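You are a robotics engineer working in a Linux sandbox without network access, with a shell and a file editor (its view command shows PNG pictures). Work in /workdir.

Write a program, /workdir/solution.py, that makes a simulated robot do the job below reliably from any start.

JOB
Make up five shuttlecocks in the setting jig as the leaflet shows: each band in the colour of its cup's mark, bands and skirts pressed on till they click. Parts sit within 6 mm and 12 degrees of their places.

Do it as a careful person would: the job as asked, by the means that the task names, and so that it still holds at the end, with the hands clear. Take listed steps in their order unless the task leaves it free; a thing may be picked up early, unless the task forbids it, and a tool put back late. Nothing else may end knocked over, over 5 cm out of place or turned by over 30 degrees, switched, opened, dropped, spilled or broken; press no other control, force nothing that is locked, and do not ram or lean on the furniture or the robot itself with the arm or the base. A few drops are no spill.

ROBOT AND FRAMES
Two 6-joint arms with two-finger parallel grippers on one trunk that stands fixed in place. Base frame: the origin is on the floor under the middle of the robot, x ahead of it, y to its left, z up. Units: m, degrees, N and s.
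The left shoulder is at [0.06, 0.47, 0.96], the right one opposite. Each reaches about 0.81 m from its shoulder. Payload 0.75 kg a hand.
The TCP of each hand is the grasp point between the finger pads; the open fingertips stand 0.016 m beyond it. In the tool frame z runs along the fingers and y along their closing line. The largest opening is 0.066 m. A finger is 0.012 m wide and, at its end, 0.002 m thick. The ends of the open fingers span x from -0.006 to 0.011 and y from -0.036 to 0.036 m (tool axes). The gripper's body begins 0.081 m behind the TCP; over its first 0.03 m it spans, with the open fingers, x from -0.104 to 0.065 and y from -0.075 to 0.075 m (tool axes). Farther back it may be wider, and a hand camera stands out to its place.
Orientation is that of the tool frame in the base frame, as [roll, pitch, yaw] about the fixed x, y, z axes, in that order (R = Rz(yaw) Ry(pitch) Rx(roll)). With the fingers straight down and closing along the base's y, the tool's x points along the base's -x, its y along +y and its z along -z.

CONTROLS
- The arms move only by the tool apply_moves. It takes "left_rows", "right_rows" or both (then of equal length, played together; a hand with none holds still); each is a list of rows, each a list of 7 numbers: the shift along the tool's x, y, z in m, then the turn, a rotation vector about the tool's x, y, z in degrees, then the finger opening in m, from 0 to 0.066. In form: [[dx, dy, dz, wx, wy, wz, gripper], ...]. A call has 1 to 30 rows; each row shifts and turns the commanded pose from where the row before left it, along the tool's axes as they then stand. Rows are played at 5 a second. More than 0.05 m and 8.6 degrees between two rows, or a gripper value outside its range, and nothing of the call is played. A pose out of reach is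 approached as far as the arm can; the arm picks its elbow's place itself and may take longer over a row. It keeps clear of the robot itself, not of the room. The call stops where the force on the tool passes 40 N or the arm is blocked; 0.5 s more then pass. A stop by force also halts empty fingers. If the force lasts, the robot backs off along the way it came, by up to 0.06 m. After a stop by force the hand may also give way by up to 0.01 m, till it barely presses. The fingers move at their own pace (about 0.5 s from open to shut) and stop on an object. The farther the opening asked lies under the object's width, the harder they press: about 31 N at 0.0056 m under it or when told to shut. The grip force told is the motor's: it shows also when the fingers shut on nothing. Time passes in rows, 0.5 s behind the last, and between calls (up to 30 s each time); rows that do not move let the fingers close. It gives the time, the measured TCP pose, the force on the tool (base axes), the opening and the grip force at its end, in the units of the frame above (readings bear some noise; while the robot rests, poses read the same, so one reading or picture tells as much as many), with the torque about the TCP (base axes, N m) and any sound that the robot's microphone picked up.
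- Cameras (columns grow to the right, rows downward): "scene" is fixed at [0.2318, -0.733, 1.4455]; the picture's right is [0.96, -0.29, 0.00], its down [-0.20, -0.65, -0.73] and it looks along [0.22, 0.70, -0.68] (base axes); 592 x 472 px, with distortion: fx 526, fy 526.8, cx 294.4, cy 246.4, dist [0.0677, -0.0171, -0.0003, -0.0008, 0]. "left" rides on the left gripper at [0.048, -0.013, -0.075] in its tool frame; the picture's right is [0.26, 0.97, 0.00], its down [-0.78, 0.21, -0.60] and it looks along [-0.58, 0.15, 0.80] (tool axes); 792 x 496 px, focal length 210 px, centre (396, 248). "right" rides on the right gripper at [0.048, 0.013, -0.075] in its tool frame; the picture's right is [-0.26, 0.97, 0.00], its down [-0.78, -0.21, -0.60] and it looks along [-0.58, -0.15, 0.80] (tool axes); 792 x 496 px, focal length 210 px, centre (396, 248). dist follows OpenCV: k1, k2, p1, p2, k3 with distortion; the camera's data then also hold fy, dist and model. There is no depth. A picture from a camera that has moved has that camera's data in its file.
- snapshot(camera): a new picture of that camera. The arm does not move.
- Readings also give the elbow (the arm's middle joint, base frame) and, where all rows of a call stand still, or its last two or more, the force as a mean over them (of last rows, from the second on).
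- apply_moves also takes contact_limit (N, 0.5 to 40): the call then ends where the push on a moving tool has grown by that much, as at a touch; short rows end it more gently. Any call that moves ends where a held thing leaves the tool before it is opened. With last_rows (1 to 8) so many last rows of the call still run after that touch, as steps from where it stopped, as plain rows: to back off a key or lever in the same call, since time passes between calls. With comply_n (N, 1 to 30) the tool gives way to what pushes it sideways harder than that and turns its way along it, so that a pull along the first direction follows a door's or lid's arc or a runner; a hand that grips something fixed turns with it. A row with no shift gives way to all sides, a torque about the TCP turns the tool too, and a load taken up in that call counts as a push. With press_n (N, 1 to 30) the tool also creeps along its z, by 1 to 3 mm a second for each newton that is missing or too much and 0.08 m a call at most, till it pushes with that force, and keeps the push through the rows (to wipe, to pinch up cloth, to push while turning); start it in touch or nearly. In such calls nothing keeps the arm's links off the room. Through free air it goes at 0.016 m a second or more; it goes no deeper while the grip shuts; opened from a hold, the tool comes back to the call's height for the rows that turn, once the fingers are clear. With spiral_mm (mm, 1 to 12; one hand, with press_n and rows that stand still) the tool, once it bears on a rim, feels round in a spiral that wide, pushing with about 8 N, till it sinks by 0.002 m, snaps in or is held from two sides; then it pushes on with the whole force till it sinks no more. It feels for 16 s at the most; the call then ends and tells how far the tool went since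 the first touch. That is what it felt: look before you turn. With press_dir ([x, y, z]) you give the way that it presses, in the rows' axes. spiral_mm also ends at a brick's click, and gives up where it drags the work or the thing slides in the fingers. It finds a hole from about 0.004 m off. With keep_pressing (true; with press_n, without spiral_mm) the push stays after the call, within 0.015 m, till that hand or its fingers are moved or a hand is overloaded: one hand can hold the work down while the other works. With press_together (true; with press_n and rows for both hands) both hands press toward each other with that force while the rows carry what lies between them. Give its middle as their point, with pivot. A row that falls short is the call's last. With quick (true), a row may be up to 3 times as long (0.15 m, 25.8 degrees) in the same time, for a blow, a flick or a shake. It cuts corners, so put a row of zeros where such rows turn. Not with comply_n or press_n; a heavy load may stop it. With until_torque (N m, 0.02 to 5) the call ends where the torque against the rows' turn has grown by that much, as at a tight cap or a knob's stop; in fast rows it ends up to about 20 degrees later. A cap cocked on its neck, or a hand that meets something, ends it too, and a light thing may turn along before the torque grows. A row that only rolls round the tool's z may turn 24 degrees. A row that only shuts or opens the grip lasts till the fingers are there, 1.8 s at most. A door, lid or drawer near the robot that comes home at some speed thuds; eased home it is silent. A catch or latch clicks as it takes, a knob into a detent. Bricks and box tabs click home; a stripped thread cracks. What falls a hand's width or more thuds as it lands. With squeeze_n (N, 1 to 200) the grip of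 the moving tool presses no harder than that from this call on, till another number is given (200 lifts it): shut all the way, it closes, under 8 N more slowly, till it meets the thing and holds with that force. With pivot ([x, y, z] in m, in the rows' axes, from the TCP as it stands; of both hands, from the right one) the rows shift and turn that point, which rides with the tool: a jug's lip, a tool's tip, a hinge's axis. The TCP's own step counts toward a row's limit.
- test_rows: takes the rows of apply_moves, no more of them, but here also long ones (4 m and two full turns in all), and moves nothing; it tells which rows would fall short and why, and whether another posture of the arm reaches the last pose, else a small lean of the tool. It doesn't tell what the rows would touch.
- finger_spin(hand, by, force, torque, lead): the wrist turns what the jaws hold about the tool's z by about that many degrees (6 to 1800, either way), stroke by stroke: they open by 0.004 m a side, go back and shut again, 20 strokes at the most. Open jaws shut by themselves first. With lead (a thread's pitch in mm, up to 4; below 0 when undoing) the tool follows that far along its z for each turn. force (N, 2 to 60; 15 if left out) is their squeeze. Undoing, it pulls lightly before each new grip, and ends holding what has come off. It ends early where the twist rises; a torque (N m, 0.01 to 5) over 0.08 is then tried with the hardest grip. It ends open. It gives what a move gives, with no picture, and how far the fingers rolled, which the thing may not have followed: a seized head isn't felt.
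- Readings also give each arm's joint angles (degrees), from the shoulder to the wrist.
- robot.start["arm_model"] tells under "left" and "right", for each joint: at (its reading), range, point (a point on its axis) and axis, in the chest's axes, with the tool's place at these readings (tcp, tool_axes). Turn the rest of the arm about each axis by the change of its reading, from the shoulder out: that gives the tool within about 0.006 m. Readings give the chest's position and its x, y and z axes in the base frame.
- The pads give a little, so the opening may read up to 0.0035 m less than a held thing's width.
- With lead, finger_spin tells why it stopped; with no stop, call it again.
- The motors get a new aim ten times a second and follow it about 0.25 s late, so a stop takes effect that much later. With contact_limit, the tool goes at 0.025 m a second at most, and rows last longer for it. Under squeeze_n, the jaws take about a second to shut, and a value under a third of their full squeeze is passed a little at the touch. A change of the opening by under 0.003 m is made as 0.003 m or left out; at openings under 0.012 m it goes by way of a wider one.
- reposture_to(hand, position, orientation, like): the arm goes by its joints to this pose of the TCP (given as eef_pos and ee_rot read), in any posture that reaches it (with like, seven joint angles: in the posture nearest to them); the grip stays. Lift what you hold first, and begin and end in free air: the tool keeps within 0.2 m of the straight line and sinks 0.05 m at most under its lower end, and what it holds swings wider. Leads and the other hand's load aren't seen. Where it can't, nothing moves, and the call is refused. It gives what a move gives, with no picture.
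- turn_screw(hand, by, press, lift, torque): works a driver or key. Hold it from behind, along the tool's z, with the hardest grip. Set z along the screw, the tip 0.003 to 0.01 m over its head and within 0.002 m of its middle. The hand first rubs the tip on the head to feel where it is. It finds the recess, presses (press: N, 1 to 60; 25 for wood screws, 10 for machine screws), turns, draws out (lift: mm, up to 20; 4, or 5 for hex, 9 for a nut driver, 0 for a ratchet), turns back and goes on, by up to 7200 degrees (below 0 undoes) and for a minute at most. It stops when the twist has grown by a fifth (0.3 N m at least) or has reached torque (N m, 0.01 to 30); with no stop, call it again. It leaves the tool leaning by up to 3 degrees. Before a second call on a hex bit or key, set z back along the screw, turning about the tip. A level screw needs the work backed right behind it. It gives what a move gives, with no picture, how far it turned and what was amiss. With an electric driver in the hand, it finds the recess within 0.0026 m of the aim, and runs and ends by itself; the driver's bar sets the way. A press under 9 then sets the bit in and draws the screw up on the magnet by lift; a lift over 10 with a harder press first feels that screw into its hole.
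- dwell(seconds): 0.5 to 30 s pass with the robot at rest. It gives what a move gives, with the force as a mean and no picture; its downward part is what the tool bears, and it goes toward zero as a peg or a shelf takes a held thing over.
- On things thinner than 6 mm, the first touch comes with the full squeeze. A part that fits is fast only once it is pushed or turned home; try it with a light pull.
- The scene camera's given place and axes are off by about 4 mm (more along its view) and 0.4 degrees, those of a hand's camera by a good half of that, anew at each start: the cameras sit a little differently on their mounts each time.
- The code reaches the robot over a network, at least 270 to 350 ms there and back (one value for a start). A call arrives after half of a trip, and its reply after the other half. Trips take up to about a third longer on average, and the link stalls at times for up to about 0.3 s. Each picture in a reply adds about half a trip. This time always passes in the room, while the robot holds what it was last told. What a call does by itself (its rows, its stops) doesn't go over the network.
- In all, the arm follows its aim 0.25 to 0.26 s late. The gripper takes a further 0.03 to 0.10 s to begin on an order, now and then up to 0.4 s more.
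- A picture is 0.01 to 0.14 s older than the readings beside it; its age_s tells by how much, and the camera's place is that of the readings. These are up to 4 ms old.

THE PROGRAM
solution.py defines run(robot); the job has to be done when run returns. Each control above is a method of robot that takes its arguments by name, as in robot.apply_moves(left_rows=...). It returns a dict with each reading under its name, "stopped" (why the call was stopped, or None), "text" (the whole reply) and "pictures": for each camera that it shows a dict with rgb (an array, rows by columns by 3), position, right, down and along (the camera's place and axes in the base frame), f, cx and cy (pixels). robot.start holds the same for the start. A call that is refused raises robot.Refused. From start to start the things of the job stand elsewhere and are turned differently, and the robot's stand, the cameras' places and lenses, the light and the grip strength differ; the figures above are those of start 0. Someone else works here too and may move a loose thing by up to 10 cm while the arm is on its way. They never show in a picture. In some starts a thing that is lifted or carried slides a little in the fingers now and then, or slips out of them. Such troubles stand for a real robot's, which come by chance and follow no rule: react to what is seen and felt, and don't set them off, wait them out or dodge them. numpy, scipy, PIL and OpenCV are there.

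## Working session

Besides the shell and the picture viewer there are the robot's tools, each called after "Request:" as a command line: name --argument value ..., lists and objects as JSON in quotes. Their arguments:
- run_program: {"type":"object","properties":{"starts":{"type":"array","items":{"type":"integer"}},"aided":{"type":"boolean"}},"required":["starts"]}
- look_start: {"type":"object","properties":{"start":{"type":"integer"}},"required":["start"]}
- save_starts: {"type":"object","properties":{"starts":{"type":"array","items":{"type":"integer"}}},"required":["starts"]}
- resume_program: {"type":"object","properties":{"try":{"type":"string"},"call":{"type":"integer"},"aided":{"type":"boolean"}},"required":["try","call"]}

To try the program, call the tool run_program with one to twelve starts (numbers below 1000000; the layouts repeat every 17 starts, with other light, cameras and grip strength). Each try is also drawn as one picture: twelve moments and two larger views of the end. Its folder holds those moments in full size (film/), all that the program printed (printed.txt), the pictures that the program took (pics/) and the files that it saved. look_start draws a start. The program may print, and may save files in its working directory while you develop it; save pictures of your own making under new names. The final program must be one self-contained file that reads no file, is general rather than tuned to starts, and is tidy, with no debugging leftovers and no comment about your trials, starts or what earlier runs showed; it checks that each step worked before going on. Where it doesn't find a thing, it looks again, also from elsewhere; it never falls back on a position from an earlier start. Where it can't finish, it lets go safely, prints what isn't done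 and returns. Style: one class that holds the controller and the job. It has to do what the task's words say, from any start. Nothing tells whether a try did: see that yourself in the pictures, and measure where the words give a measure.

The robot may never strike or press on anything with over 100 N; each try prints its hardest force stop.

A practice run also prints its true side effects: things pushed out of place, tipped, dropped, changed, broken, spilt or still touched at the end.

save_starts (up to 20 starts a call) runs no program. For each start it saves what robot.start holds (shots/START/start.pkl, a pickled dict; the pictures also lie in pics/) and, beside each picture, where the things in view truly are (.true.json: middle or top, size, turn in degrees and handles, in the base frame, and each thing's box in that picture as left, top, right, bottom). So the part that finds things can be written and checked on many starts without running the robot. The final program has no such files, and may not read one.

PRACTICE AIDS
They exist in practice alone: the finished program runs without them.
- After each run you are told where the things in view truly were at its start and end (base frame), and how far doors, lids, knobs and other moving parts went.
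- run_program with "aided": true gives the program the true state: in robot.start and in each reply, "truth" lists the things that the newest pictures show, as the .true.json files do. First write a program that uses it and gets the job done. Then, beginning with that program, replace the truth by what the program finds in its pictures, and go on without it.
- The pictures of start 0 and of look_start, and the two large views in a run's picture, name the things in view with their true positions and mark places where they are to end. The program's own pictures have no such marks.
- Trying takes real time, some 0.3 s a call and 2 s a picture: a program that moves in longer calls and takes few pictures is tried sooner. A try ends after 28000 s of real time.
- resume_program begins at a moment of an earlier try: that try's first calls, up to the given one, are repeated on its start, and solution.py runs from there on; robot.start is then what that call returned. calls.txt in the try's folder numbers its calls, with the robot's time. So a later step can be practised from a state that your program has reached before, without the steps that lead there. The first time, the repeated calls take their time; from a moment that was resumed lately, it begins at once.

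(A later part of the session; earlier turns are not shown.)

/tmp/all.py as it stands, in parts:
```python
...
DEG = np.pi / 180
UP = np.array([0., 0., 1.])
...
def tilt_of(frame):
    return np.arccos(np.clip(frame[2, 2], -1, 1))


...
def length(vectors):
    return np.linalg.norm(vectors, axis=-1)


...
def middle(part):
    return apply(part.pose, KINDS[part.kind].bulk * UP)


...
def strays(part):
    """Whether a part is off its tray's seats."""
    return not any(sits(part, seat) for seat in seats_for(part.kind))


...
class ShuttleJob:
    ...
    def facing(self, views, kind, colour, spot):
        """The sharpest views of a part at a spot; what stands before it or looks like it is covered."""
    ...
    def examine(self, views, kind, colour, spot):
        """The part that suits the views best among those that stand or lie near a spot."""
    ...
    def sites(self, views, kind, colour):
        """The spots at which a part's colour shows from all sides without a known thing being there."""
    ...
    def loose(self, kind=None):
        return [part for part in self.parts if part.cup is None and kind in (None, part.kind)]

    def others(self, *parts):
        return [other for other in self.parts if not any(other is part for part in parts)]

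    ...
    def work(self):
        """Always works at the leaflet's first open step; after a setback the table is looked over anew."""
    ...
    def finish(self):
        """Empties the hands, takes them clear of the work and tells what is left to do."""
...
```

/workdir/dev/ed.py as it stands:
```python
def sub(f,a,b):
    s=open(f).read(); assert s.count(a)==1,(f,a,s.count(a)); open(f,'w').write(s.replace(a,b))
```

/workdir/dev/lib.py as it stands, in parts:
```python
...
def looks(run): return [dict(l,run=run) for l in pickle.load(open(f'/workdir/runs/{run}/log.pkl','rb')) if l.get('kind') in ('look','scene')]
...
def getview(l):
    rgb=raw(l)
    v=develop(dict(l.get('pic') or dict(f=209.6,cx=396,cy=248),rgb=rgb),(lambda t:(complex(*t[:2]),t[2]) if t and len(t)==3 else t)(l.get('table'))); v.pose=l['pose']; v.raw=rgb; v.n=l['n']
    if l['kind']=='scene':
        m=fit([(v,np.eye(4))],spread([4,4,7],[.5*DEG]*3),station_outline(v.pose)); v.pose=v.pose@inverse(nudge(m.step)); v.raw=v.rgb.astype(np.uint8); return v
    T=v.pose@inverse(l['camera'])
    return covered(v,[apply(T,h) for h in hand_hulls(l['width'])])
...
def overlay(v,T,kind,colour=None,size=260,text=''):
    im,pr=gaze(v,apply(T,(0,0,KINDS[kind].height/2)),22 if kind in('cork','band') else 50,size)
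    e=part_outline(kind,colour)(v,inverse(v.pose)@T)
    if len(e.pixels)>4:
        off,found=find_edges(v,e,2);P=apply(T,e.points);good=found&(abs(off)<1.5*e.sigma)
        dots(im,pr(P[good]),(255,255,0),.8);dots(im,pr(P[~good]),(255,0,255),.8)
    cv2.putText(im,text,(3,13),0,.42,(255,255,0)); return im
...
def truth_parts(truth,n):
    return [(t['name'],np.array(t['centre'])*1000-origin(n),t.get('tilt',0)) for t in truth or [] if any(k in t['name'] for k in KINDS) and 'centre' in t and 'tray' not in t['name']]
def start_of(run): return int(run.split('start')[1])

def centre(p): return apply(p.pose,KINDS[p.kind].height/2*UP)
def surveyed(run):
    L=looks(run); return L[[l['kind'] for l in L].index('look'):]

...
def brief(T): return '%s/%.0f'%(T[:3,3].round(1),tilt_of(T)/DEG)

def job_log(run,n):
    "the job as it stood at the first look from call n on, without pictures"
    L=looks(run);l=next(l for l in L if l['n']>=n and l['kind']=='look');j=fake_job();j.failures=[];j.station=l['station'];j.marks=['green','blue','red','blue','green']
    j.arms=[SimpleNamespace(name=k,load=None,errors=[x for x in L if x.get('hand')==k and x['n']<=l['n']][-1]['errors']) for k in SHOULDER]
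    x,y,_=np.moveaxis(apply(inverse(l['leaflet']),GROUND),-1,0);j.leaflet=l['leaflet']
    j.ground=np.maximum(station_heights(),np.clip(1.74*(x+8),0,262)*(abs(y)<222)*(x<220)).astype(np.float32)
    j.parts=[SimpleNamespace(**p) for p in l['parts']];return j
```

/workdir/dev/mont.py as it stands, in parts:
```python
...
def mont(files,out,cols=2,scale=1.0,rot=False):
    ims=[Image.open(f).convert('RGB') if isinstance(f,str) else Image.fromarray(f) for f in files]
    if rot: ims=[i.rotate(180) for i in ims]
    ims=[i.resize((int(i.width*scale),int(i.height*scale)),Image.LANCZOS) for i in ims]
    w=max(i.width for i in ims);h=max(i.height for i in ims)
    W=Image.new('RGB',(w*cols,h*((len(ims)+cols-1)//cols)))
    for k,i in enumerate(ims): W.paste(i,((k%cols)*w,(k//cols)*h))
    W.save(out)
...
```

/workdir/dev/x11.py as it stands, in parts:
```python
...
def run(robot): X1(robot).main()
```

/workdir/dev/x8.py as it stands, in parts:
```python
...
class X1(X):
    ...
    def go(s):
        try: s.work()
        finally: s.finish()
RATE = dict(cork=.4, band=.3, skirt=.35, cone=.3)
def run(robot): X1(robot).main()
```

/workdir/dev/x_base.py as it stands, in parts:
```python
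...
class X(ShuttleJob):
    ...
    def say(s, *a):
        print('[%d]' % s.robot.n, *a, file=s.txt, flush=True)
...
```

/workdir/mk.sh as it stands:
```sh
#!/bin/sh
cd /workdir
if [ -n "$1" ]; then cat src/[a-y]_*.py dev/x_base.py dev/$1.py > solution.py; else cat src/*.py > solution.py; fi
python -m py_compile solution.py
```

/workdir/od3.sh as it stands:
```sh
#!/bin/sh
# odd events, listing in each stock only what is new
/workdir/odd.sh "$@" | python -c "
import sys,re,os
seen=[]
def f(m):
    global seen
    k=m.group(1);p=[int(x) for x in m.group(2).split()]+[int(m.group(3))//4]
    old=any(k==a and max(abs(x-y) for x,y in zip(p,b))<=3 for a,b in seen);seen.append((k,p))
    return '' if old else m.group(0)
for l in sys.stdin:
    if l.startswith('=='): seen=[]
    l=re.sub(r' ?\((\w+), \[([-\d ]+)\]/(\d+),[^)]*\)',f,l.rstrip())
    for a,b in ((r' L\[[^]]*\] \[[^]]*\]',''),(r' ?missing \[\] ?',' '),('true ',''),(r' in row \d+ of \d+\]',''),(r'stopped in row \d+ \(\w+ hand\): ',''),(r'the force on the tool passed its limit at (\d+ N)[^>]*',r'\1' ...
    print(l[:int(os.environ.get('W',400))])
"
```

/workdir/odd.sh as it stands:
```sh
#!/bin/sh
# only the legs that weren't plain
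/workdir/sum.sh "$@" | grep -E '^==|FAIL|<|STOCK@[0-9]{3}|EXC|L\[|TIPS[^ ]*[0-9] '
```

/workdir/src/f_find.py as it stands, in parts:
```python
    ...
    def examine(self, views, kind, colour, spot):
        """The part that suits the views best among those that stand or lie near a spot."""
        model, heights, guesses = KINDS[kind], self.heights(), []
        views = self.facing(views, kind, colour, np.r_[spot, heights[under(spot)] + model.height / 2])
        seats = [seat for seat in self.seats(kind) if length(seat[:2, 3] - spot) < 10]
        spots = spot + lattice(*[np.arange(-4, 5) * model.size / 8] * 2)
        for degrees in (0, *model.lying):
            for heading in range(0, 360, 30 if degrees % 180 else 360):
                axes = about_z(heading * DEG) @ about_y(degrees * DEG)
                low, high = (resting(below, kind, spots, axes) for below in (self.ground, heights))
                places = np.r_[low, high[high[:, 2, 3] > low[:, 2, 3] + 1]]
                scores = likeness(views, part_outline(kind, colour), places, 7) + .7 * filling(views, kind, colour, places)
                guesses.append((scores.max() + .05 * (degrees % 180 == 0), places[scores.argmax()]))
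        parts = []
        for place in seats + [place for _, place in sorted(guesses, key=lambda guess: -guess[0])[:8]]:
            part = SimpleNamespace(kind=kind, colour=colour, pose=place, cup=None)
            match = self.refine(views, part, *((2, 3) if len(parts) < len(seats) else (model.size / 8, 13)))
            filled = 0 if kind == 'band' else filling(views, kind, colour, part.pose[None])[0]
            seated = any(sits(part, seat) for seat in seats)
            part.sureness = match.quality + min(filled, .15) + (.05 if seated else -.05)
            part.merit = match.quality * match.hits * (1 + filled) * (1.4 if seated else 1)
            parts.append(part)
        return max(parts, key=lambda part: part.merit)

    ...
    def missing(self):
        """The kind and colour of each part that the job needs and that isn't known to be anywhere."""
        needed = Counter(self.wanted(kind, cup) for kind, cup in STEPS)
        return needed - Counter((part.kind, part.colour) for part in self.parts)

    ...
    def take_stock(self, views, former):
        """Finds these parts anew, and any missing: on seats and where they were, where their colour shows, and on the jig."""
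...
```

View /workdir/pics/a.png

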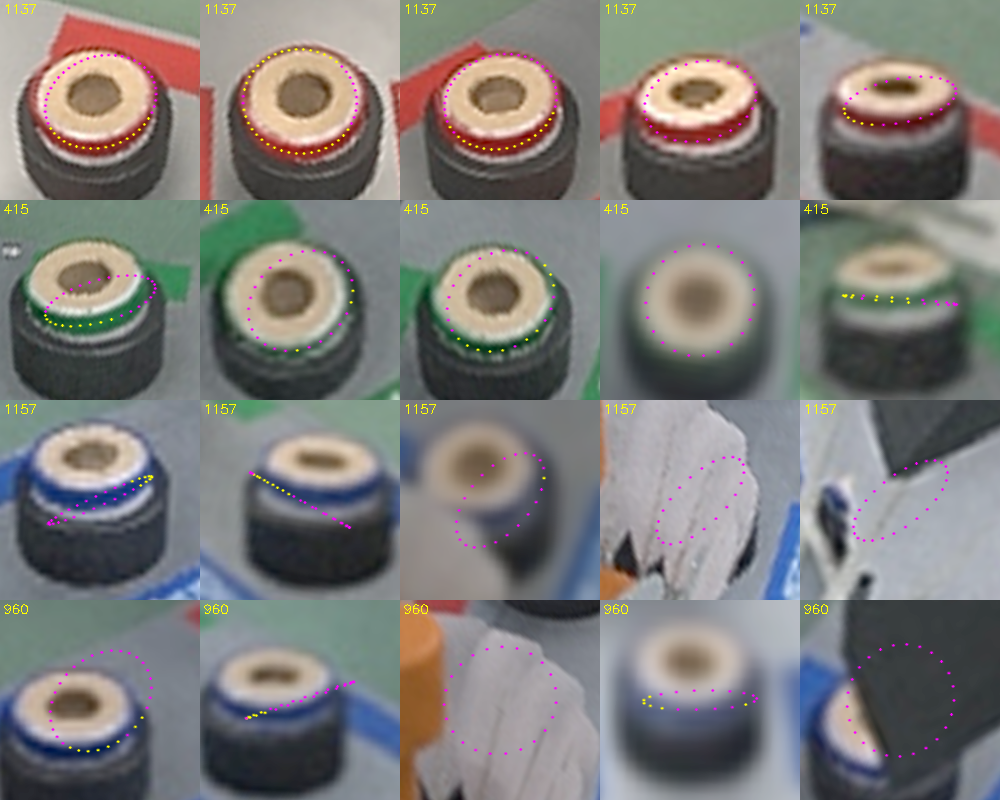

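```bash
cd /workdir/dev; export OMP_NUM_THREADS=1; python - <<'E'
from ed import sub
f='../src/f_find.py'
sub(f,'(1 + filled) * (1.4 if seated else 1)',"(1 + filled) ** 2 * (2.6 if kind == 'band' else 1.4) ** seated")
E
cat > i1.py <<'E'
"initial surveys offline: stock against truth"
from lib import *
from multiprocessing import Pool
def one(run):
    t=open(f'/workdir/runs/{run}/log.txt').read();hi=int(re.findall(r'\[(\d+)\] STOCK',t)[0]);L=[l for l in surveyed(run) if l['n']<=hi];V=[getview(l) for l in L]
    j=job_log(run,hi+1);j.parts=[];t=time.time();j.take_stock(V,[])
    T=sum([truth_parts(l['truth'],start_of(run)) for l in L],[]);o=''
    for p in j.parts:
        nm,c,tilt=min([x for x in T if p.kind in x[0]],key=lambda x:length(x[1]-centre(p)));e=length(c-centre(p))
        if (strays(p) and p.kind!='cone') or tilt_of(p.pose)>0 or (3<e<20) or (e<20 and tilt>6): o+=' (%s %s e%.1f t%d)'%(p.kind,brief(p.pose),e,tilt)
    return '%s L%d miss %s min %.2f %.0fs'%(run[:3]+run[9:],start_of(run)%17,list(j.missing()),min(p.sureness for p in j.parts),time.time()-t)+o
with Pool(2) as P: print('\n'.join(P.map(one,[r for r in sorted(os.listdir('/workdir/runs')) if any(r.startswith(a) for a in sys.argv[1:]) and os.path.exists(f'/workdir/runs/{r}/log.pkl')],1)))
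E
python c2.py cork; timeout 520 python i1.py 024 029 030
```

```text
13 030141:742 [222. -23.  12.] t81 e2.8 t171 s0.87 | e1.1 t84 s0.99
16 030144:251 [ 35. -77.  13.] t87 e1.4 t167 s0.88 | e1.4 t167 s0.89
23 030149:673 [142. 178.  38.] t94 e4.6 t94 s0.52 | e65.6 t150 s0.16
bad 5 of 50 1.6smultiprocessing.pool.RemoteTraceback: 
"""
Traceback (most recent call last):
  File "/workdir/dev/i1.py", line 9, in one
    nm,c,tilt=min([x for x in T if p.kind in x[0]],key=lambda x:length(x[1]-centre(p)));e=length(c-centre(p))
              ~~~^^^^^^^^^^^^^^^^^^^^^^^^^^^^^^^^^^^^^^^^^^^^^^^^^^^^^^^^^^^^^^^^^^^^^^
ValueError: min() iterable argument is empty
"""

The above exception was the direct cause of the following exception:

Traceback (most recent call last):
  File "/workdir/dev/i1.py", line 12, in <module>
    with Pool(2) as P: print('\n'.join(P.map(one,[r for r in sorted(os.listdir('/workdir/runs')) if any(r.startswith(a) for a in sys.argv[1:]) and os.path.exists(f'/workdir/runs/{r}/log.pkl')],1)))
                                       ~~~~~^^^^^^^^^^^^^^^^^^^^^^^^^^^^^^^^^^^^^^^^^^^^^^^^^^^^^^^^^^^^^^^^^^^^^^^^^^^^^^^^^^^^^^^^^^^^^^^^^^^^^^^^^^^^^^^^^^^^^^^^^^^^^^^^^^^^^^^^^^^^^^^^^^^^^^^
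ValueError: min() iterable argument is empty
```

```bash
cd /workdir/dev; export OMP_NUM_THREADS=1; python - <<'E'
from ed import sub
sub('../src/f_find.py',"(1 + filled) ** 2 *","(1 + filled) *")
sub('i1.py',"length(x[1]-centre(p)));","length(x[1]-centre(p)),default=('',centre(p),0));")
E
timeout 570 python i1.py 024 029 030
```

```text
024102 L0 miss [] min 0.61 36s (skirt [ 67.4 276.2   5.3]/65 e0.0 t0)
024103 L1 miss [] min 0.74 35s
024105 L3 miss [] min 0.83 35s
024108 L6 miss [] min 0.82 37s
024109 L7 miss [] min 0.69 36s (cork [-4.  16.3 13. ]/61 e0.0 t0)
024111 L9 miss [] min 0.73 37s
024115 L13 miss [] min 0.83 34s (cork [ -1.  228.9  11. ]/0 e0.0 t0)
024118 L16 miss [] min 0.80 33s (cork [  2.2 228.9  11. ]/0 e0.0 t0)
029126 L7 miss [] min 0.67 36s (cork [-3.8 16.1 12.7]/61 e1.3 t59)
029130 L11 miss [] min 0.78 32s
029132 L13 miss [] min 0.78 32s (cork [ -1.2 228.9  11. ]/0 e0.7 t0)
029136 L0 miss [] min 0.62 42s (skirt [ 63.8 276.2   9. ]/71 e0.9 t72)
029137 L1 miss [] min 0.83 32s
029138 L2 miss [] min 0.79 33s
029142 L6 miss [] min 0.79 35s
030139 L3 miss [] min 0.84 32s
030140 L4 miss [] min 0.77 31s
030141 L5 miss [] min 0.87 30s
030144 L8 miss [] min 0.68 32s
030146 L10 miss [] min 0.82 30s
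030147 L11 miss [] min 0.78 32s
030149 L13 miss [] min 0.76 33s (cork [ -1. 229.  11.]/0 e0.7 t0)
```

```bash
cd /workdir; python - <<'E'
s=open('dev/x8.py').read()
s=s.replace('''        try: s.work()
        finally: s.finish()
''','''        try:
            while True:
                try: s.work(); break
                except RuntimeError as e:
                    s.say('NOTE GAVE UP', e); print(e); s.skip += (s.unfinished()[0][1],); s.lost = s.lost + s.missing(); s.find_bearings = lambda: []
                    if len(s.skip) > 2: break
        finally: s.finish()
    skip = (); lost = Counter()
    def unfinished(s): return [st for st in super().unfinished() if st[1] not in s.skip]
    def missing(s): return super().missing() - s.lost
''').replace('cork=.4, band=.3, skirt=.35, cone=.3','cork=.35, band=.4, skirt=.35, cone=.3')
open('dev/x12.py','w').write(s)
E
cp -r src old/src_031; ./mk.sh x12
```

```text
(no output)
```

Request:
run_program --starts '[150,151,152,153,154,157,162]' --aided true

```text
start 150: the program ran to its end; ended at 9167 s after 2875 calls; force stops 0; side effects: none; picture: runs/031_start150/film.png
truly, at the start (base frame, m): blank cork middle [0.335, 0.166, 0.757], turned -90.0 degrees; setting cone middle [0.453, -0.298, 0.775], turned -118.0 degrees; blank cork middle [0.335, 0.118, 0.757], turned -90.0 degrees; setting cone middle [0.281, -0.112, 0.775], turned -66.0 degrees; blank cork middle [0.335, 0.07, 0.757], turned -90.0 degrees; setting cone middle [0.565, -0.205, 0.775], turned -172.0 degrees; blank cork middle [0.335, 0.022, 0.757], turned -90.0 degrees; setting cone middle [0.394, -0.136, 0.775], turned -43.0 degrees; blank cork middle [0.335, -0.026, 0.757], turned -90.0 degrees; setting cone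 middle [0.358, -0.44, 0.775], turned -154.0 degrees; green speed band middle [0.335, -0.22, 0.759], turned 90.0 degrees; glued skirt middle [0.4, 0.258, 0.781], turned 90.0 degrees; blue speed band middle [0.335, -0.124, 0.759], turned 90.0 degrees; glued skirt middle [0.49, 0.258, 0.781], turned 90.0 degrees; red speed band middle [0.335, -0.316, 0.759], turned 90.0 degrees; glued skirt middle [0.355, 0.342, 0.781], turned 90.0 degrees
truly, at the end (base frame, m): setting cone middle [0.465, -0.198, 0.816], turned -155.0 degrees; setting cone middle [0.36, -0.093, 0.755], turned -108.0 degrees; setting cone middle [0.465, -0.03, 0.817], turned -147.0 degrees; blank cork middle [0.465, 0.054, 0.76], turned -87.0 degrees; setting cone middle [0.465, 0.138, 0.817], turned -4.0 degrees; setting cone middle [0.466, -0.113, 0.817], turned -118.0 degrees; green speed band middle [0.465, -0.198, 0.768], turned -158.0 degrees; glued skirt middle [0.466, -0.113, 0.799], turned 98.0 degrees; blue speed band middle [0.465, 0.054, 0.768], turned -51.0 degrees; glued skirt middle [0.468, 0.012, 0.768], turned 72.0 degrees; red speed band middle [0.465, -0.03, 0.768], turned 80.0 degrees; glued skirt middle [0.465, -0.03, 0.799], turned -119.0 degrees; blue speed band middle [0.465, -0.114, 0.768], turned -5.0 degrees; glued skirt middle [0.465, 0.138, 0.799], turned 85.0 degrees; green speed band middle [0.465, 0.138, 0.768], turned 92.0 degrees; glued skirt middle [0.465, -0.198, 0.799], turned 34.0 degrees
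truly, parts that move: brown carton right bottom flap turns from 90 (shut) to 0 (open) degrees: -0 at the start, -0 to -0 on the way, -0 at the end; brown carton right wall turns from 90 (shut) to 0 (open) degrees: 2 at the start, 2 to 2 on the way, 2 at the end; brown carton right top flap turns from 90 (shut) to 0 (open) degrees: -0 at the start, -0 to -0 on the way, -0 at the end
no skirt could be fitted in cup 2
All five shuttlecocks are made up.
calls 2875 clock 9167.2 cpu 2473 real 11178 MB 546

start 151: the program ran to its end; ended at 6692 s after 2203 calls; force stops 0; side effects: none; picture: runs/031_start151/film.png
truly, at the start (base frame, m): blank cork middle [0.335, 0.166, 0.757], turned -90.0 degrees; setting cone middle [0.279, -0.283, 0.775], turned 59.0 degrees; blank cork middle [0.335, 0.118, 0.757], turned -90.0 degrees; setting cone middle [0.754, -0.259, 0.775], turned -165.0 degrees; blank cork middle [0.335, 0.07, 0.757], turned -90.0 degrees; setting cone middle [0.312, -0.463, 0.775], turned 156.0 degrees; blank cork middle [0.335, 0.022, 0.757], turned -90.0 degrees; setting cone middle [0.565, -0.213, 0.775], turned 53.0 degrees; blank cork middle [0.335, -0.026, 0.757], turned -90.0 degrees; setting cone middle [0.406, -0.296, 0.775], turned 21.0 degrees; green speed band middle [0.335, -0.22, 0.759], turned 90.0 degrees; glued skirt middle [0.4, 0.258, 0.781], turned 90.0 degrees; blue speed band middle [0.335, -0.124, 0.759], turned 90.0 degrees; glued skirt middle [0.49, 0.258, 0.781], turned 90.0 degrees; red speed band middle [0.335, -0.316, 0.759], turned 90.0 degrees; glued skirt middle [0.355, 0.342, 0.781], turned 90.0 degrees
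truly, at the end (base frame, m): setting cone middle [0.464, -0.111, 0.817], turned 26.0 degrees; setting cone middle [0.465, 0.139, 0.817], turned -117.0 degrees; setting cone middle [0.465, -0.198, 0.816], turned -167.0 degrees; setting cone middle [0.465, 0.054, 0.816], turned 87.0 degrees; setting cone middle [0.465, -0.03, 0.816], turned 45.0 degrees; green speed band middle [0.465, -0.198, 0.768], turned 126.0 degrees; glued skirt middle [0.464, -0.112, 0.799], turned -146.0 degrees; blue speed band middle [0.465, 0.054, 0.768], turned -170.0 degrees; glued skirt middle [0.465, 0.054, 0.799], turned -145.0 degrees; red speed band middle [0.465, -0.03, 0.768], turned 39.0 degrees; glued skirt middle [0.465, 0.139, 0.799], turned 82.0 degrees; blue speed band middle [0.465, -0.114, 0.768], turned 71.0 degrees; glued skirt middle [0.465, -0.03, 0.799], turned 23.0 degrees; green speed band middle [0.465, 0.138, 0.768], turned 78.0 degrees; glued skirt middle [0.465, -0.198, 0.799], turned 140.0 degrees; red tape gun middle [0.464, 0.534, 0.769], turned 10.0 degrees
All five shuttlecocks are made up.
calls 2203 clock 6691.4 cpu 2695 real 9995 MB 496

start 152: the program ran to its end; ended at 5834 s after 1862 calls; force stops 0; side effects: none; picture: runs/031_start152/film.png
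truly, at the start (base frame, m): blank cork middle [0.437, 0.279, 0.763], turned -173.0 degrees; setting cone middle [0.583, -0.367, 0.775], turned -59.0 degrees; blank cork middle [0.435, 0.218, 0.757], turned -90.0 degrees; setting cone middle [0.489, -0.016, 0.775], turned 92.0 degrees; blank cork middle [0.435, 0.17, 0.757], turned -90.0 degrees; setting cone middle [0.665, -0.076, 0.775], turned -167.0 degrees; blank cork middle [0.435, 0.122, 0.757], turned -90.0 degrees; setting cone middle [0.688, -0.367, 0.775], turned -131.0 degrees; blank cork middle [0.435, 0.074, 0.757], turned -90.0 degrees; setting cone middle [0.587, -0.229, 0.775], turned -128.0 degrees; green speed band middle [0.435, -0.12, 0.759], turned 90.0 degrees; glued skirt middle [0.5, 0.358, 0.781], turned 90.0 degrees; blue speed band middle [0.435, -0.024, 0.759], turned 90.0 degrees; glued skirt middle [0.59, 0.358, 0.781], turned 90.0 degrees; red speed band middle [0.435, -0.216, 0.759], turned 90.0 degrees; glued skirt middle [0.455, 0.442, 0.781], turned 90.0 degrees
truly, at the end (base frame, m): setting cone middle [0.565, 0.154, 0.817], turned -19.0 degrees; blank cork middle [0.565, -0.098, 0.76], turned 135.0 degrees; setting cone middle [0.565, -0.014, 0.817], turned -114.0 degrees; setting cone middle [0.588, -0.278, 0.755], turned 176.0 degrees; setting cone middle [0.565, 0.07, 0.817], turned -97.0 degrees; setting cone middle [0.565, 0.238, 0.817], turned -80.0 degrees; green speed band middle [0.565, 0.238, 0.768], turned 161.0 degrees; glued skirt middle [0.565, 0.154, 0.799], turned 43.0 degrees; blue speed band middle [0.565, 0.154, 0.768], turned -69.0 degrees; glued skirt middle [0.59, 0.358, 0.781], turned 90.0 degrees; red speed band middle [0.565, 0.07, 0.768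], turned 68.0 degrees; glued skirt middle [0.565, 0.238, 0.799], turned 65.0 degrees; blue speed band middle [0.565, -0.014, 0.768], turned 69.0 degrees; glued skirt middle [0.565, 0.07, 0.799], turned 169.0 degrees; green speed band middle [0.742, -0.224, 0.754], turned 91.0 degrees; glued skirt middle [0.565, -0.014, 0.799], turned 69.0 degrees
no band could be fitted in cup 5
All five shuttlecocks are made up.
calls 1862 clock 5833.7 cpu 954 real 6420 MB 411

start 153: the program ran to its end; ended at 3476 s after 1306 calls; force stops 0; side effects: none; picture: runs/031_start153/film.png
truly, at the start (base frame, m): blank cork middle [0.385, 0.216, 0.757], turned -90.0 degrees; setting cone middle [0.596, -0.178, 0.775], turned 155.0 degrees; blank cork middle [0.385, 0.168, 0.757], turned -90.0 degrees; setting cone middle [0.568, -0.29, 0.775], turned -10.0 degrees; blank cork middle [0.385, 0.12, 0.757], turned -90.0 degrees; setting cone middle [0.45, -0.42, 0.775], turned -102.0 degrees; blank cork middle [0.385, 0.072, 0.757], turned -90.0 degrees; setting cone middle [0.446, -0.029, 0.775], turned -48.0 degrees; blank cork middle [0.385, 0.024, 0.757], turned -90.0 degrees; setting cone middle [0.497, -0.321, 0.775], turned -50.0 degrees; green speed band middle [0.385, -0.17, 0.759], turned 90.0 degrees; glued skirt middle [0.478, 0.265, 0.76], turned 47.0 degrees; blue speed band middle [0.385, -0.074, 0.759], turned 90.0 degrees; glued skirt middle [0.54, 0.308, 0.781], turned 90.0 degrees; red speed band middle [0.385, -0.266, 0.759], turned 90.0 degrees; glued skirt middle [0.405, 0.392, 0.781], turned 90.0 degrees
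truly, at the end (base frame, m): setting cone middle [0.515, 0.02, 0.816], turned 130.0 degrees; setting cone middle [0.516, 0.104, 0.816], turned -107.0 degrees; setting cone middle [0.515, -0.148, 0.816], turned -80.0 degrees; setting cone middle [0.515, 0.188, 0.817], turned -35.0 degrees; setting cone middle [0.516, -0.062, 0.816], turned -28.0 degrees; glued skirt middle [0.515, 0.02, 0.799], turned 106.0 degrees; blue speed band middle [0.515, 0.104, 0.768], turned -172.0 degrees; glued skirt middle [0.516, -0.063, 0.799], turned -111.0 degrees; glued skirt middle [0.515, 0.188, 0.799], turned 64.0 degrees; glued skirt middle [0.515, 0.104, 0.799], turned -174.0 degrees; green speed band middle [0.515, 0.188, 0.768], turned 102.0 degrees; glued skirt middle [0.515, -0.148, 0.799], turned 48.0 degrees; used frame middle [0.436, -0.563, 0.757], turned 70.0 degrees; used cork middle [0.427, -0.588, 0.753], turned 70.0 degrees; used cork middle [0.545, -0.518, 0.753], turned -55.0 degrees; red tape gun middle [0.514, 0.584, 0.769], turned 10.0 degrees
truly, parts that move: brown carton right top flap turns from 90 (shut) to 0 (open) degrees: -0 at the start, -0 to -0 on the way, -0 at the end; brown carton back top flap turns from 90 (shut) to 0 (open) degrees: 0 at the start, 0 to 0 on the way, 0 at the end; brown carton right wall turns from 90 (shut) to 0 (open) degrees: 2 at the start, 2 to 2 on the way, 2 at the end
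All five shuttlecocks are made up.
calls 1306 clock 3475.6 cpu 345 real 3837 MB 354

start 154: the program ran to its end; ended at 4616 s after 1530 calls; force stops 1, the hardest at 40 N; side effects: none; picture: runs/031_start154/film.png
truly, at the start (base frame, m): blank cork middle [0.335, 0.166, 0.757], turned -90.0 degrees; setting cone middle [0.591, -0.209, 0.775], turned -96.0 degrees; blank cork middle [0.335, 0.118, 0.757], turned -90.0 degrees; setting cone middle [0.392, -0.291, 0.775], turned -61.0 degrees; blank cork middle [0.335, 0.07, 0.757], turned -90.0 degrees; setting cone middle [0.562, -0.405, 0.775], turned 138.0 degrees; blank cork middle [0.335, 0.022, 0.757], turned -90.0 degrees; setting cone middle [0.585, -0.108, 0.775], turned 31.0 degrees; blank cork middle [0.335, -0.026, 0.757], turned -90.0 degrees; setting cone middle [0.622, -0.308, 0.775], turned -14.0 degrees; green speed band middle [0.335, -0.22, 0.759], turned 90.0 degrees; glued skirt middle [0.4, 0.258, 0.781], turned 90.0 degrees; blue speed band middle [0.335, -0.124, 0.759], turned 90.0 degrees; glued skirt middle [0.49, 0.258, 0.781], turned 90.0 degrees; red speed band middle [0.335, -0.316, 0.759], turned 90.0 degrees; glued skirt middle [0.355, 0.342, 0.781], turned 90.0 degrees
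truly, at the end (base frame, m): setting cone middle [0.465, -0.03, 0.817], turned -72.0 degrees; blank cork middle [0.465, 0.054, 0.76], turned -115.0 degrees; setting cone middle [0.465, 0.138, 0.816], turned -13.0 degrees; setting cone middle [0.465, -0.114, 0.816], turned 174.0 degrees; setting cone middle [0.585, -0.108, 0.775], turned 31.0 degrees; setting cone middle [0.465, -0.198, 0.817], turned 10.0 degrees; green speed band middle [0.465, 0.138, 0.768], turned 78.0 degrees; glued skirt middle [0.465, -0.03, 0.799], turned 50.0 degrees; blue speed band middle [0.465, 0.054, 0.768], turned -174.0 degrees; glued skirt middle [0.465, -0.198, 0.799], turned 60.0 degrees; red speed band middle [0.465, -0.03, 0.768], turned 102.0 degrees; glued skirt middle [0.465, 0.138, 0.799], turned 70.0 degrees; blue speed band middle [0.465, -0.114, 0.768], turned 101.0 degrees; glued skirt middle [0.465, -0.114, 0.799], turned 151.0 degrees; green speed band middle [0.465, -0.198, 0.768], turned 154.0 degrees; glued skirt middle [0.549, 0.16, 0.774], turned 72.0 degrees
no skirt could be fitted in cup 2
All five shuttlecocks are made up.
calls 1530 clock 4615.2 cpu 1387 real 6146 MB 446

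start 157: the program ran to its end; ended at 7111 s after 2466 calls; force stops 0; side effects: none; picture: runs/031_start157/film.png
truly, at the start (base frame, m): blank cork middle [0.335, 0.166, 0.757], turned -90.0 degrees; setting cone middle [0.551, -0.386, 0.775], turned 121.0 degrees; blank cork middle [0.335, 0.118, 0.757], turned -90.0 degrees; setting cone middle [0.391, -0.169, 0.775], turned -137.0 degrees; blank cork middle [0.335, 0.07, 0.757], turned -90.0 degrees; setting cone middle [0.28, -0.254, 0.775], turned 31.0 degrees; blank cork middle [0.335, 0.022, 0.757], turned -90.0 degrees; setting cone middle [0.588, -0.279, 0.775], turned 37.0 degrees; blank cork middle [0.335, -0.026, 0.757], turned -90.0 degrees; setting cone middle [0.423, -0.408, 0.775], turned -178.0 degrees; green speed band middle [0.335, -0.22, 0.759], turned 90.0 degrees; glued skirt middle [0.4, 0.258, 0.781], turned 90.0 degrees; blue speed band middle [0.335, -0.124, 0.759], turned 90.0 degrees; glued skirt middle [0.49, 0.258, 0.781], turned 90.0 degrees; red speed band middle [0.335, -0.316, 0.759], turned 90.0 degrees; glued skirt middle [0.355, 0.342, 0.781], turned 90.0 degrees
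truly, at the end (base frame, m): setting cone middle [0.465, -0.03, 0.817], turned 158.0 degrees; setting cone middle [0.466, -0.197, 0.817], turned 71.0 degrees; setting cone middle [0.466, 0.138, 0.817], turned 66.0 degrees; setting cone middle [0.465, 0.054, 0.817], turned 61.0 degrees; setting cone middle [0.468, -0.112, 0.816], turned -161.0 degrees; green speed band middle [0.465, -0.198, 0.768], turned -146.0 degrees; glued skirt middle [0.465, 0.054, 0.799], turned 64.0 degrees; blue speed band middle [0.465, 0.054, 0.768], turned -86.0 degrees; glued skirt middle [0.467, -0.113, 0.799], turned 42.0 degrees; red speed band middle [0.465, -0.03, 0.768], turned 104.0 degrees; glued skirt middle [0.465, 0.138, 0.799], turned 82.0 degrees; blue speed band middle [0.465, -0.114, 0.768], turned 80.0 degrees; glued skirt middle [0.465, -0.03, 0.799], turned 78.0 degrees; green speed band middle [0.465, 0.138, 0.768], turned 54.0 degrees; glued skirt middle [0.466, -0.198, 0.799], turned 40.0 degrees; red tape gun middle [0.464, 0.534, 0.769], turned 10.0 degrees
truly, parts that move: brown carton right bottom flap turns from 90 (shut) to 0 (open) degrees: -0 at the start, -0 to -0 on the way, -0 at the end
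All five shuttlecocks are made up.
calls 2466 clock 7110.4 cpu 838 real 7991 MB 392

start 162: the program ran to its end; ended at 5601 s after 1842 calls; force stops 1, the hardest at 46 N; side effects: none; picture: runs/031_start162/film.png
truly, at the start (base frame, m): blank cork middle [0.335, 0.166, 0.757], turned -90.0 degrees; setting cone middle [0.562, 0.002, 0.775], turned 139.0 degrees; blank cork middle [0.335, 0.118, 0.757], turned -90.0 degrees; setting cone middle [0.523, -0.381, 0.775], turned 63.0 degrees; blank cork middle [0.335, 0.07, 0.757], turned -90.0 degrees; setting cone middle [0.554, -0.134, 0.775], turned -34.0 degrees; blank cork middle [0.335, 0.022, 0.757], turned -90.0 degrees; setting cone middle [0.458, -0.287, 0.775], turned 165.0 degrees; blank cork middle [0.335, -0.026, 0.757], turned -90.0 degrees; setting cone middle [0.53, -0.065, 0.775], turned 93.0 degrees; green speed band middle [0.335, -0.22, 0.759], turned 90.0 degrees; glued skirt middle [0.4, 0.258, 0.781], turned 90.0 degrees; blue speed band middle [0.335, -0.124, 0.759], turned 90.0 degrees; glued skirt middle [0.49, 0.258, 0.781], turned 90.0 degrees; red speed band middle [0.335, -0.316, 0.759], turned 90.0 degrees; glued skirt middle [0.355, 0.342, 0.781], turned 90.0 degrees
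truly, at the end (base frame, m): blank cork middle [0.465, 0.138, 0.76], turned -77.0 degrees; setting cone middle [0.465, -0.111, 0.817], turned 105.0 degrees; setting cone middle [0.465, -0.03, 0.816], turned 98.0 degrees; blank cork middle [0.465, -0.114, 0.76], turned -110.0 degrees; setting cone middle [0.465, 0.054, 0.816], turned -57.0 degrees; setting cone middle [0.466, 0.138, 0.817], turned -158.0 degrees; blank cork middle [0.454, -0.147, 0.761], turned 99.0 degrees; setting cone middle [0.658, -0.144, 0.755], turned -36.0 degrees; green speed band middle [0.463, -0.147, 0.763], turned -85.0 degrees; glued skirt middle [0.465, -0.03, 0.799], turned 0.0 degrees; blue speed band middle [0.465, 0.054, 0.768], turned -167.0 degrees; glued skirt middle [0.465, -0.112, 0.8], turned 85.0 degrees; red speed band middle [0.465, -0.03, 0.768], turned -149.0 degrees; glued skirt middle [0.465, 0.054, 0.799], turned -64.0 degrees; blue speed band middle [0.465, -0.114, 0.768], turned 87.0 degrees; glued skirt middle [0.466, 0.138, 0.799], turned 61.0 degrees
the shuttlecock of cup 5 has left it
the shuttlecock of cup 5 has left it
All five shuttlecocks are made up.
IndexError('list index out of range')
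calls 1842 clock 5600.8 cpu 1877 real 7870 MB 528
```

```bash
cd /workdir; W=260 ./od3.sh 031_start150 031_start152 031_start154 031_start162
```

```text
== 031_start150
36 L cork [0 216 6] g0 >0 <49 DROPPED> FAILED S@86 (cork, [0 205 13]/67, [0 -0 0]/65)
115 R band green [0 -122 16] g8 >[57 75 -0] <127 DROPPED> FAILED S@172 (band, [58 57 0]/0)
196 L skirt [20 392 7] g0 >0 <209 DROPPED> FAILED S@253 (skirt, [14 398 17]/78, [0 -0 0]/78)
299 L cone [-54 -62 0] g15 >0 <315 DROPPED> FAILED S@367 (cone, [-3 -26 21]/102, [-1 0 1]/101)
404 L cork [0 120 6] g8 >1 <416 DROPPED> FAILED S@474 (cork, [-7 142 29]/151, [-0 0 1]/155)
604 L cork [-7 142 29]/151 g146 >[64 32 18] q0.9 P0.8/3 FAILED T[20.5 14.5 -2.4]/0 S@689 (cork, [77 40 0]/0, [0 -0 0]/0)
720 L band blue [0 -74 16] g21 >1 <734 DROPPED> FAILED S@784 (band, [96 46 8]/0, [0 -0 0]/180)
784 L band blue [96 46 8] g8 >1 q0.7 P6.1/3 q0.6 P5.9/3 q0.7 P6.2/3 q0.7 P5.8/3 q0.7 P-0.2/27 ok TIPS-0.5/27 L9 FAILED T[0. 0. 0.1]/180 S@948 (band, [130 104 22]/0, [0 0 2]/180) TIPS1.9/27 R28 FAILED T[0. 0. 0.1]/180 S@1022 
1022 R band blue [130 104 30]/180 g117 >[59 -352 12] q0.7 P-1.3/3 FAILED S@1105 (band, [62 -358 0]/0, [0 -0 0]/0)
1105 R band blue [62 -358 0] g27 >1 q0.5 SLID FAILED >[58 -350 5] q0.7 SLID P-1.4/3 ok S@1189 (band, [58 -349 0]/0, [0 -0 0]/0)
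1189 R band blue [58 -349 0] g33 >1 q0.3 P6.1/3 q0.6 P0.4/9! ok
1226 R band red [0 -266 16] g8 >2 <1236 DROPPED> FAILED S@1286 (band, [59 -216 0]/0, [0 0 0]/0)
1317 R band blue [0 -218 16] g0 >3 <1330 DROPPED> FAILED S@1380 (band, [45 -200 0]/0, [0 0 0]/180)
1380 R band blue [45 -200 0] g0 >3 q0.4 P-0.8/27 ok TIPS-0.1/27 R0 FAILED T[0. 0. 0.1]/180 S@1490 (band, [130 -64 25]/0, [0 0 0]/180) TIPS-0.2/27 R0 FAILED T[0. 0. 0.1]/180 S@1567 
1567 R band blue [130 -64 30]/180 g117 >[59 -277 12] q0.8 P-1.3/3 FAILED S@1647 (band, [68 -284 0]/0, [-0 0 0]/0)
1683 R band green [0 -170 16] g0 >4 <1694 DROPPED> FAILED S@1744 (band, [40 -178 0]/0, [0 0 0]/0)
1854 L skirt [155 308 7] g21 >[130 20 25] <1868 DROPPED> FAILED S@1944 no-skirt
1944 L skirt [65 308 7] g40 >3 q0.3 SLID P2.2/3 q0.3 SLID q0.2 SLID FAILED T[0. 3. 21.9]/2 >[130 20 25] q0.3 SLID P1.9/3 q0.3 FAILED S@2074 no-skirt (skirt, [205 68 9]/72, [0 -0 0]/72)
2135 L skirt [14 398 17]/78 g85 >[106 250 10] q0.4 SLID P-1.3/3 q0.4 SLID ok T[-0.6 -1. -1.2]/73
2162 L skirt [105 250 10]/73 g40 >2 q0.3 SLID P-0.6/3 q0.3 SLID ok T[0. -0. 0.9]/0 TIPS2.5/15! R15 ok T[-1. -1. -0.1]/2 S@2292 no-skirt S@2359 no-skirt S@2425 no-skirt S@2491 no-skirt S@2553 no-skirt <GAVE UP no skirt could be fitted in cup 2> S@2584 
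2612 R cone [118 -248 0] g0 >3 <2626 DROPPED> FAILED S@2667 (cone, [107 -291 20]/102, [0 0 1]/101)
2730 R cone [141 -375 0] g0 >4 <2743 DROPPED> FAILED T[-8. 20. 1.2]/42 S@2834 (cone, [130 -148 51]/41, [0 -0 0]/42)
== 031_start152
45 L cork [1 228 11] g0 >0 <56 DROPPED> FAILED T[0. 0. 0.3]/0 S@93 (cork, [130 188 8]/0, [0 0 0]/0)
93 L band green [0 -122 16] g21 >0 <106 DROPPED> FAILED S@140 (band, [309 -272 10]/89)
172 R cone [230 -125 0] g48 >[57 -400 0] q0.2 SLID P2.1/3 ok T[2. -3. 0.2]/0
258 L cone [54 -66 0] g21 >0 <268 DROPPED> FAILED S@309 (cone, [58 -120 20]/100, [-0 0 0]/101)
367 L cork [0 168 6] g8 >1 <377 DROPPED> FAILED S@428 (cork, [84 99 7]/70, [0 0 0]/68)
488 L cork [0 72 6] g33 >3 q0.8 SLID P3.0/3 q0.9 P2.8/3 q0.8 SLID FAILED T[2. -2. 23.3]/12 >[2 22 6] q0.6 SLID P-0.5/3 ok T[0.9 -0.9 0.1]/6 S@602 
602 R cork [0 24 6] g33 >3 q0.7 P-0.1/3 ok T[0. -0. 0.3]/5
634 L cork [84 99 7]/70 g27 >[0 24 6] <654 DROPPED> FAILED S@706 (cork, [77 87 7]/71, [0 0 0]/68)
741 R cork [0 24 6] g27 >4 q0.8 SLID P3.9/3 q0.8 P-0.3/3 ok T[0. 0. 0.3]/0
783 L band blue [0 -74 16] g21 >1 <800 DROPPED> FAILED S@849 (band, [-5 -74 14]/39, [0 -0 0]/40)
916 L band red [56 -50 0] g27 >2 <928 DROPPED> FAILED S@979 (band, [68 -42 0]/0, [-0 -0 0]/0)
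1010 R band blue [0 -218 16] g33 >3 <1024 DROPPED> FAILED S@1080 (band, [107 -109 8]/0, [-0 0 0]/0)
1080 R band blue [107 -109 8] g33 >3 q0.6 P-0.2/12! ok S@1149 S@1188 S@1227 S@1266 S@1305 <GAVE UP no band could be fitted in cup 5> S@1344 
1406 L skirt [110 392 7] g21 >2 <1420 DROPPED> FAILED S@1472 (skirt, [225 33 8]/65)
1637 R cone [58 -403 0] g15 >[57 -75 0] <1650 DROPPED> FAILED S@1698 (cone, [133 -300 20]/102, [-0 0 1]/101)
1759 R cone [58 -120 19]/99 g48 >3 <1773 DROPPED> FAILED S@1821 (cone, [56 -133 19]/99, [-0 0 1]/101)
== 031_start154
68 R band green [0 -122 16] g8 >[57 75 -0] <82 DROPPED> FAILED S@116 (band, [-6 -125 14]/38)
280 L cork [0 168 6] g8 <288 40 N> FAILED S@322 
380 R cork [0 24 6] g0 >3 <390 DROPPED> FAILED S@431 (cork, [3 22 7]/13, [0 0 0]/13)
468 R cork [3 22 7]/13 g0 >4 <481 DROPPED> FAILED S@523 (cork, [-56 -37 7]/69, [0 0 0]/68)
523 R cork [-56 -37 7]/69 g56 >[-0 72 6] q0.4 P20.8/3 q0.4 P20.7/3 q0.4 P16.5/3 q0.4 P0.4/3 ok T[-2. 0. 0.7]/2
626 R cork [0 72 6] g8 >4 q0.9 P7.6/3 q0.9 P3.9/3 q0.9 SLID P-1.1/3 ok T[0. 0. 0.3]/0
786 R band green [-5 -125 13]/38 g27 >4 <796 DROPPED> FAILED S@830 (band, [43 -125 0]/0)
862 L skirt [200 392 7] g21 >[130 20 25] <875 DROPPED> FAILED S@934 no-skirt
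1080 L skirt [65 308 7] g21 >2 q0.5 SLID P0.1/3 q0.5 SLID ok T[0. 0. 0.9]/0 TIPS1.0/12! R16 ok T[0. 0. -0.1]/0 S@1199 no-skirt S@1254 no-skirt S@1310 no-skirt S@1365 no-skirt S@1399 (skirt, [214 210 0]/0, [-0 -0 0]/0) <GAVE UP no skirt could be fitted in cup 2
== 031_start162
122 R cone [226 52 0] g33 >[220 -380 -0] q0.6 P-1.1/3 ok T[3. 2. 0.3]/0
149 L skirt [20 392 7] g0 >0 <164 DROPPED> FAILED S@240 no-skirt (skirt, [88 284 16]/72, [-5 5 0]/83)
353 L cork [0 168 6] g8 >1 <364 DROPPED> FAILED T[-1. 0. 7.3]/44 S@440 no-skirt (skirt, [140 269 5]/50, [-19 5 -0]/83) (cork, [121 105 17]/45, [-0 0 1]/44)
539 R cork [0 24 6] g0 >3 <550 DROPPED> FAILED S@626 no-skirt (skirt, [138 273 5]/50, [-17 1 -0]/83) (cork, [81 7 11]/90, [0 -0 1]/84)
660 R cork [81 7 11]/90 g70 >[48 -391 12] <673 DROPPED> FAILED S@749 no-skirt (skirt, [141 256 5]/50, [-17 7 -0]/83) (cork, [111 -39 15]/69, [0 -0 0]/68)
781 L band blue [0 -74 16] g27 >1 q0.7 P6.7/3 q0.8 P6.9/3 q0.7 P7.0/3 q0.7 P0.8/9! ok
845 R band red [0 -266 16] g8 >2 <857 DROPPED> FAILED S@939 no-skirt (band, [-3 -271 14]/37, [0 -0 0]/41) (skirt, [90 299 -8]/51, [1 -11 14]/83)
939 R band red [-3 -271 14]/37 g27 <953 46 N> FAILED S@1035 no-skirt (skirt, [104 304 -16]/48, [-5 -16 20]/83)
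1138 L skirt [200 392 7] g21 >[130 20 25] <1151 DROPPED> FAILED S@1229 no-skirt (skirt, [130 20 25]/0)
1229 L skirt [142 256 5]/50 g8 FAILED S@1292 (skirt, [178 220 9]/72, [-0 -0 0]/72) (skirt, [21 276 9]/71, [0 0 0]/72)
1372 R skirt [130 20 25] g8 >3 <1386 DROPPED> FAILED S@1439 
1439 R skirt [130 20 25] g8 >3 q0.3 SLID P5.0/3 q0.3 SLID q0.3 SLID P0.8/3 q0.4 SLID ok T[0. 0. 1.9]/0 TIPS2.9/18! R0 ok T[0. 0. -0.1]/0
1776 R cone [195 -14 0] g15 >4 <1787 DROPPED> FAILED <GAVE UP the shuttlecock of cup 5 has left it> <GAVE UP the shuttlecock of cup 5 has left it> EXC
```

```bash
cd /workdir/dev; export OMP_NUM_THREADS=1; cat > s6.py <<'E'
"examine at a given spot: kind run:lo-hi:x,y"
from lib import *
ims=[];K=sys.argv[1]
for a in sys.argv[2:]:
    run,r,xy=a.split(':');lo,hi=map(int,r.split('-'));xy=np.array(eval(xy),float)
    L=[l for l in looks(run) if lo<=l['n']<=hi];V=[getview(l) for l in L];j=job_log(run,hi)
    print([(t[1].round().tolist(),t[2]) for t in truth_parts(L[-1]['truth'],start_of(run)) if K in t[0]],[brief(p.pose) for p in j.parts if p.kind==K])
    j.parts=j.others(*[p for p in j.loose(K) if strays(p) and length(middle(p)[:2]-xy)<60]);R=[];r=j.refine
    print('sites',np.array(j.sites(V,K,None))[:6].tolist())
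    def ref(v,p,*a): t=tilt_of(p.pose);m=r(v,p,*a);R.append((t,p,m));return m
    j.refine=ref;p=j.examine(V,K,None,xy)
    print([(round(t/DEG),brief(q.pose),'q%.2f %d s%.2f'%(m.quality,m.hits,q.sureness)) for t,q,m in sorted(R,key=lambda x:-x[1].merit)[:3]])
    for v in (j.facing(V,p.kind,p.colour,np.r_[xy,30])*5)[:5]:
        v.raw=(v.raw*np.where(v.clear[...,None],1,(1,.8,.8))).astype(np.uint8);ims.append(overlay(v,p.pose,p.kind,p.colour,260,str(v.n)))
mont(ims,'/workdir/pics/a.png',5)
E
python s6.py skirt 031_start150:1872-1944:133,62 031_start154:880-934:214,210 031_start162:170-240:100,340 031_start150:2293-2359:133,62
```

```text
[([65.0, 308.0, 41.0], 0), ([139.0, 61.0, 28.0], 72), ([-14.0, 415.0, 25.0], 78), ([130.0, 188.0, 59.0], 1)] ['[130.  188.   25.6]/0', '[ 130.  -148.    25.6]/0', '[ 65. 308.   7.]/0', '[ 14.3 399.   17.4]/78']
sites [[592.0, 42.0], [616.0, -110.0], [662.0, 62.0], [698.0, 22.0], [578.0, -28.0], [668.0, -72.0]]
[(72, '[167.5  62.   19. ]/72', 'q0.39 342 s0.30'), (72, '[160.8  44.8  28. ]/72', 'q0.40 345 s0.17'), (50, '[157.8  62.   13.8]/50', 'q0.28 249 s0.08')]
[([65.0, 308.0, 41.0], 0), ([155.0, 308.0, 41.0], 0), ([130.0, 188.0, 59.0], 0)] ['[130.  188.   25.6]/0', '[155. 308.   7.]/0', '[ 65. 308.   7.]/0', '[110. 392.   7.]/0']
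sites [[590.0, 80.0], [692.0, 114.0], [642.0, 154.0], [640.0, 256.0], [698.0, 194.0], [596.0, -16.0]]
[(20, '[214.6 209.6   0. ]/0', 'q0.52 233 s0.62'), (20, '[215.1 209.6   0. ]/0', 'q0.52 231 s0.62'), (0, '[214.8 209.5   0. ]/0', 'q0.51 228 s0.61')]
[([87.0, 276.0, 28.0], 84), ([155.0, 308.0, 41.0], 0), ([99.0, 263.0, 27.0], 83)] ['[110. 392.   7.]/0', '[155. 308.   7.]/0', '[200. 392.   7.]/0', '[ 76.6 300.4  36.8]/95']
sites [[122.0, 152.0], [612.0, -58.0], [608.0, -146.0], [638.0, 46.0], [656.0, 20.0], [658.0, -110.0]]
[(0, '[ 70. 310.  12.]/0', 'q0.07 54 s-0.32'), (95, '[155.9 265.1 110.8]/95', 'q0.05 30 s-0.23'), (180, '[130.  317.5 139.7]/180', 'q0.04 32 s-0.25')]
[([130.0, -64.0, 59.0], 0), ([133.0, 62.0, 28.0], 73), ([129.0, 19.0, 59.0], 2), ([130.0, 188.0, 59.0], 1), ([130.0, -148.0, 59.0], 0)] ['[130.  188.   25.6]/0', '[ 130.  -148.    25.6]/0', '[130.   20.   25.6]/0', '[130.  -64.   25.6]/0']
sites [[674.0, 72.0], [588.0, 42.0], [628.0, 110.0], [572.0, -38.0], [698.0, 22.0], [614.0, -110.0]]
[(72, '[164.4  57.2  17.2]/71', 'q0.41 309 s0.34'), (72, '[167.5  62.   19. ]/72', 'q0.39 299 s0.31'), (95, '[155.4  36.1  44.9]/95', 'q0.40 307 s0.24')]
```

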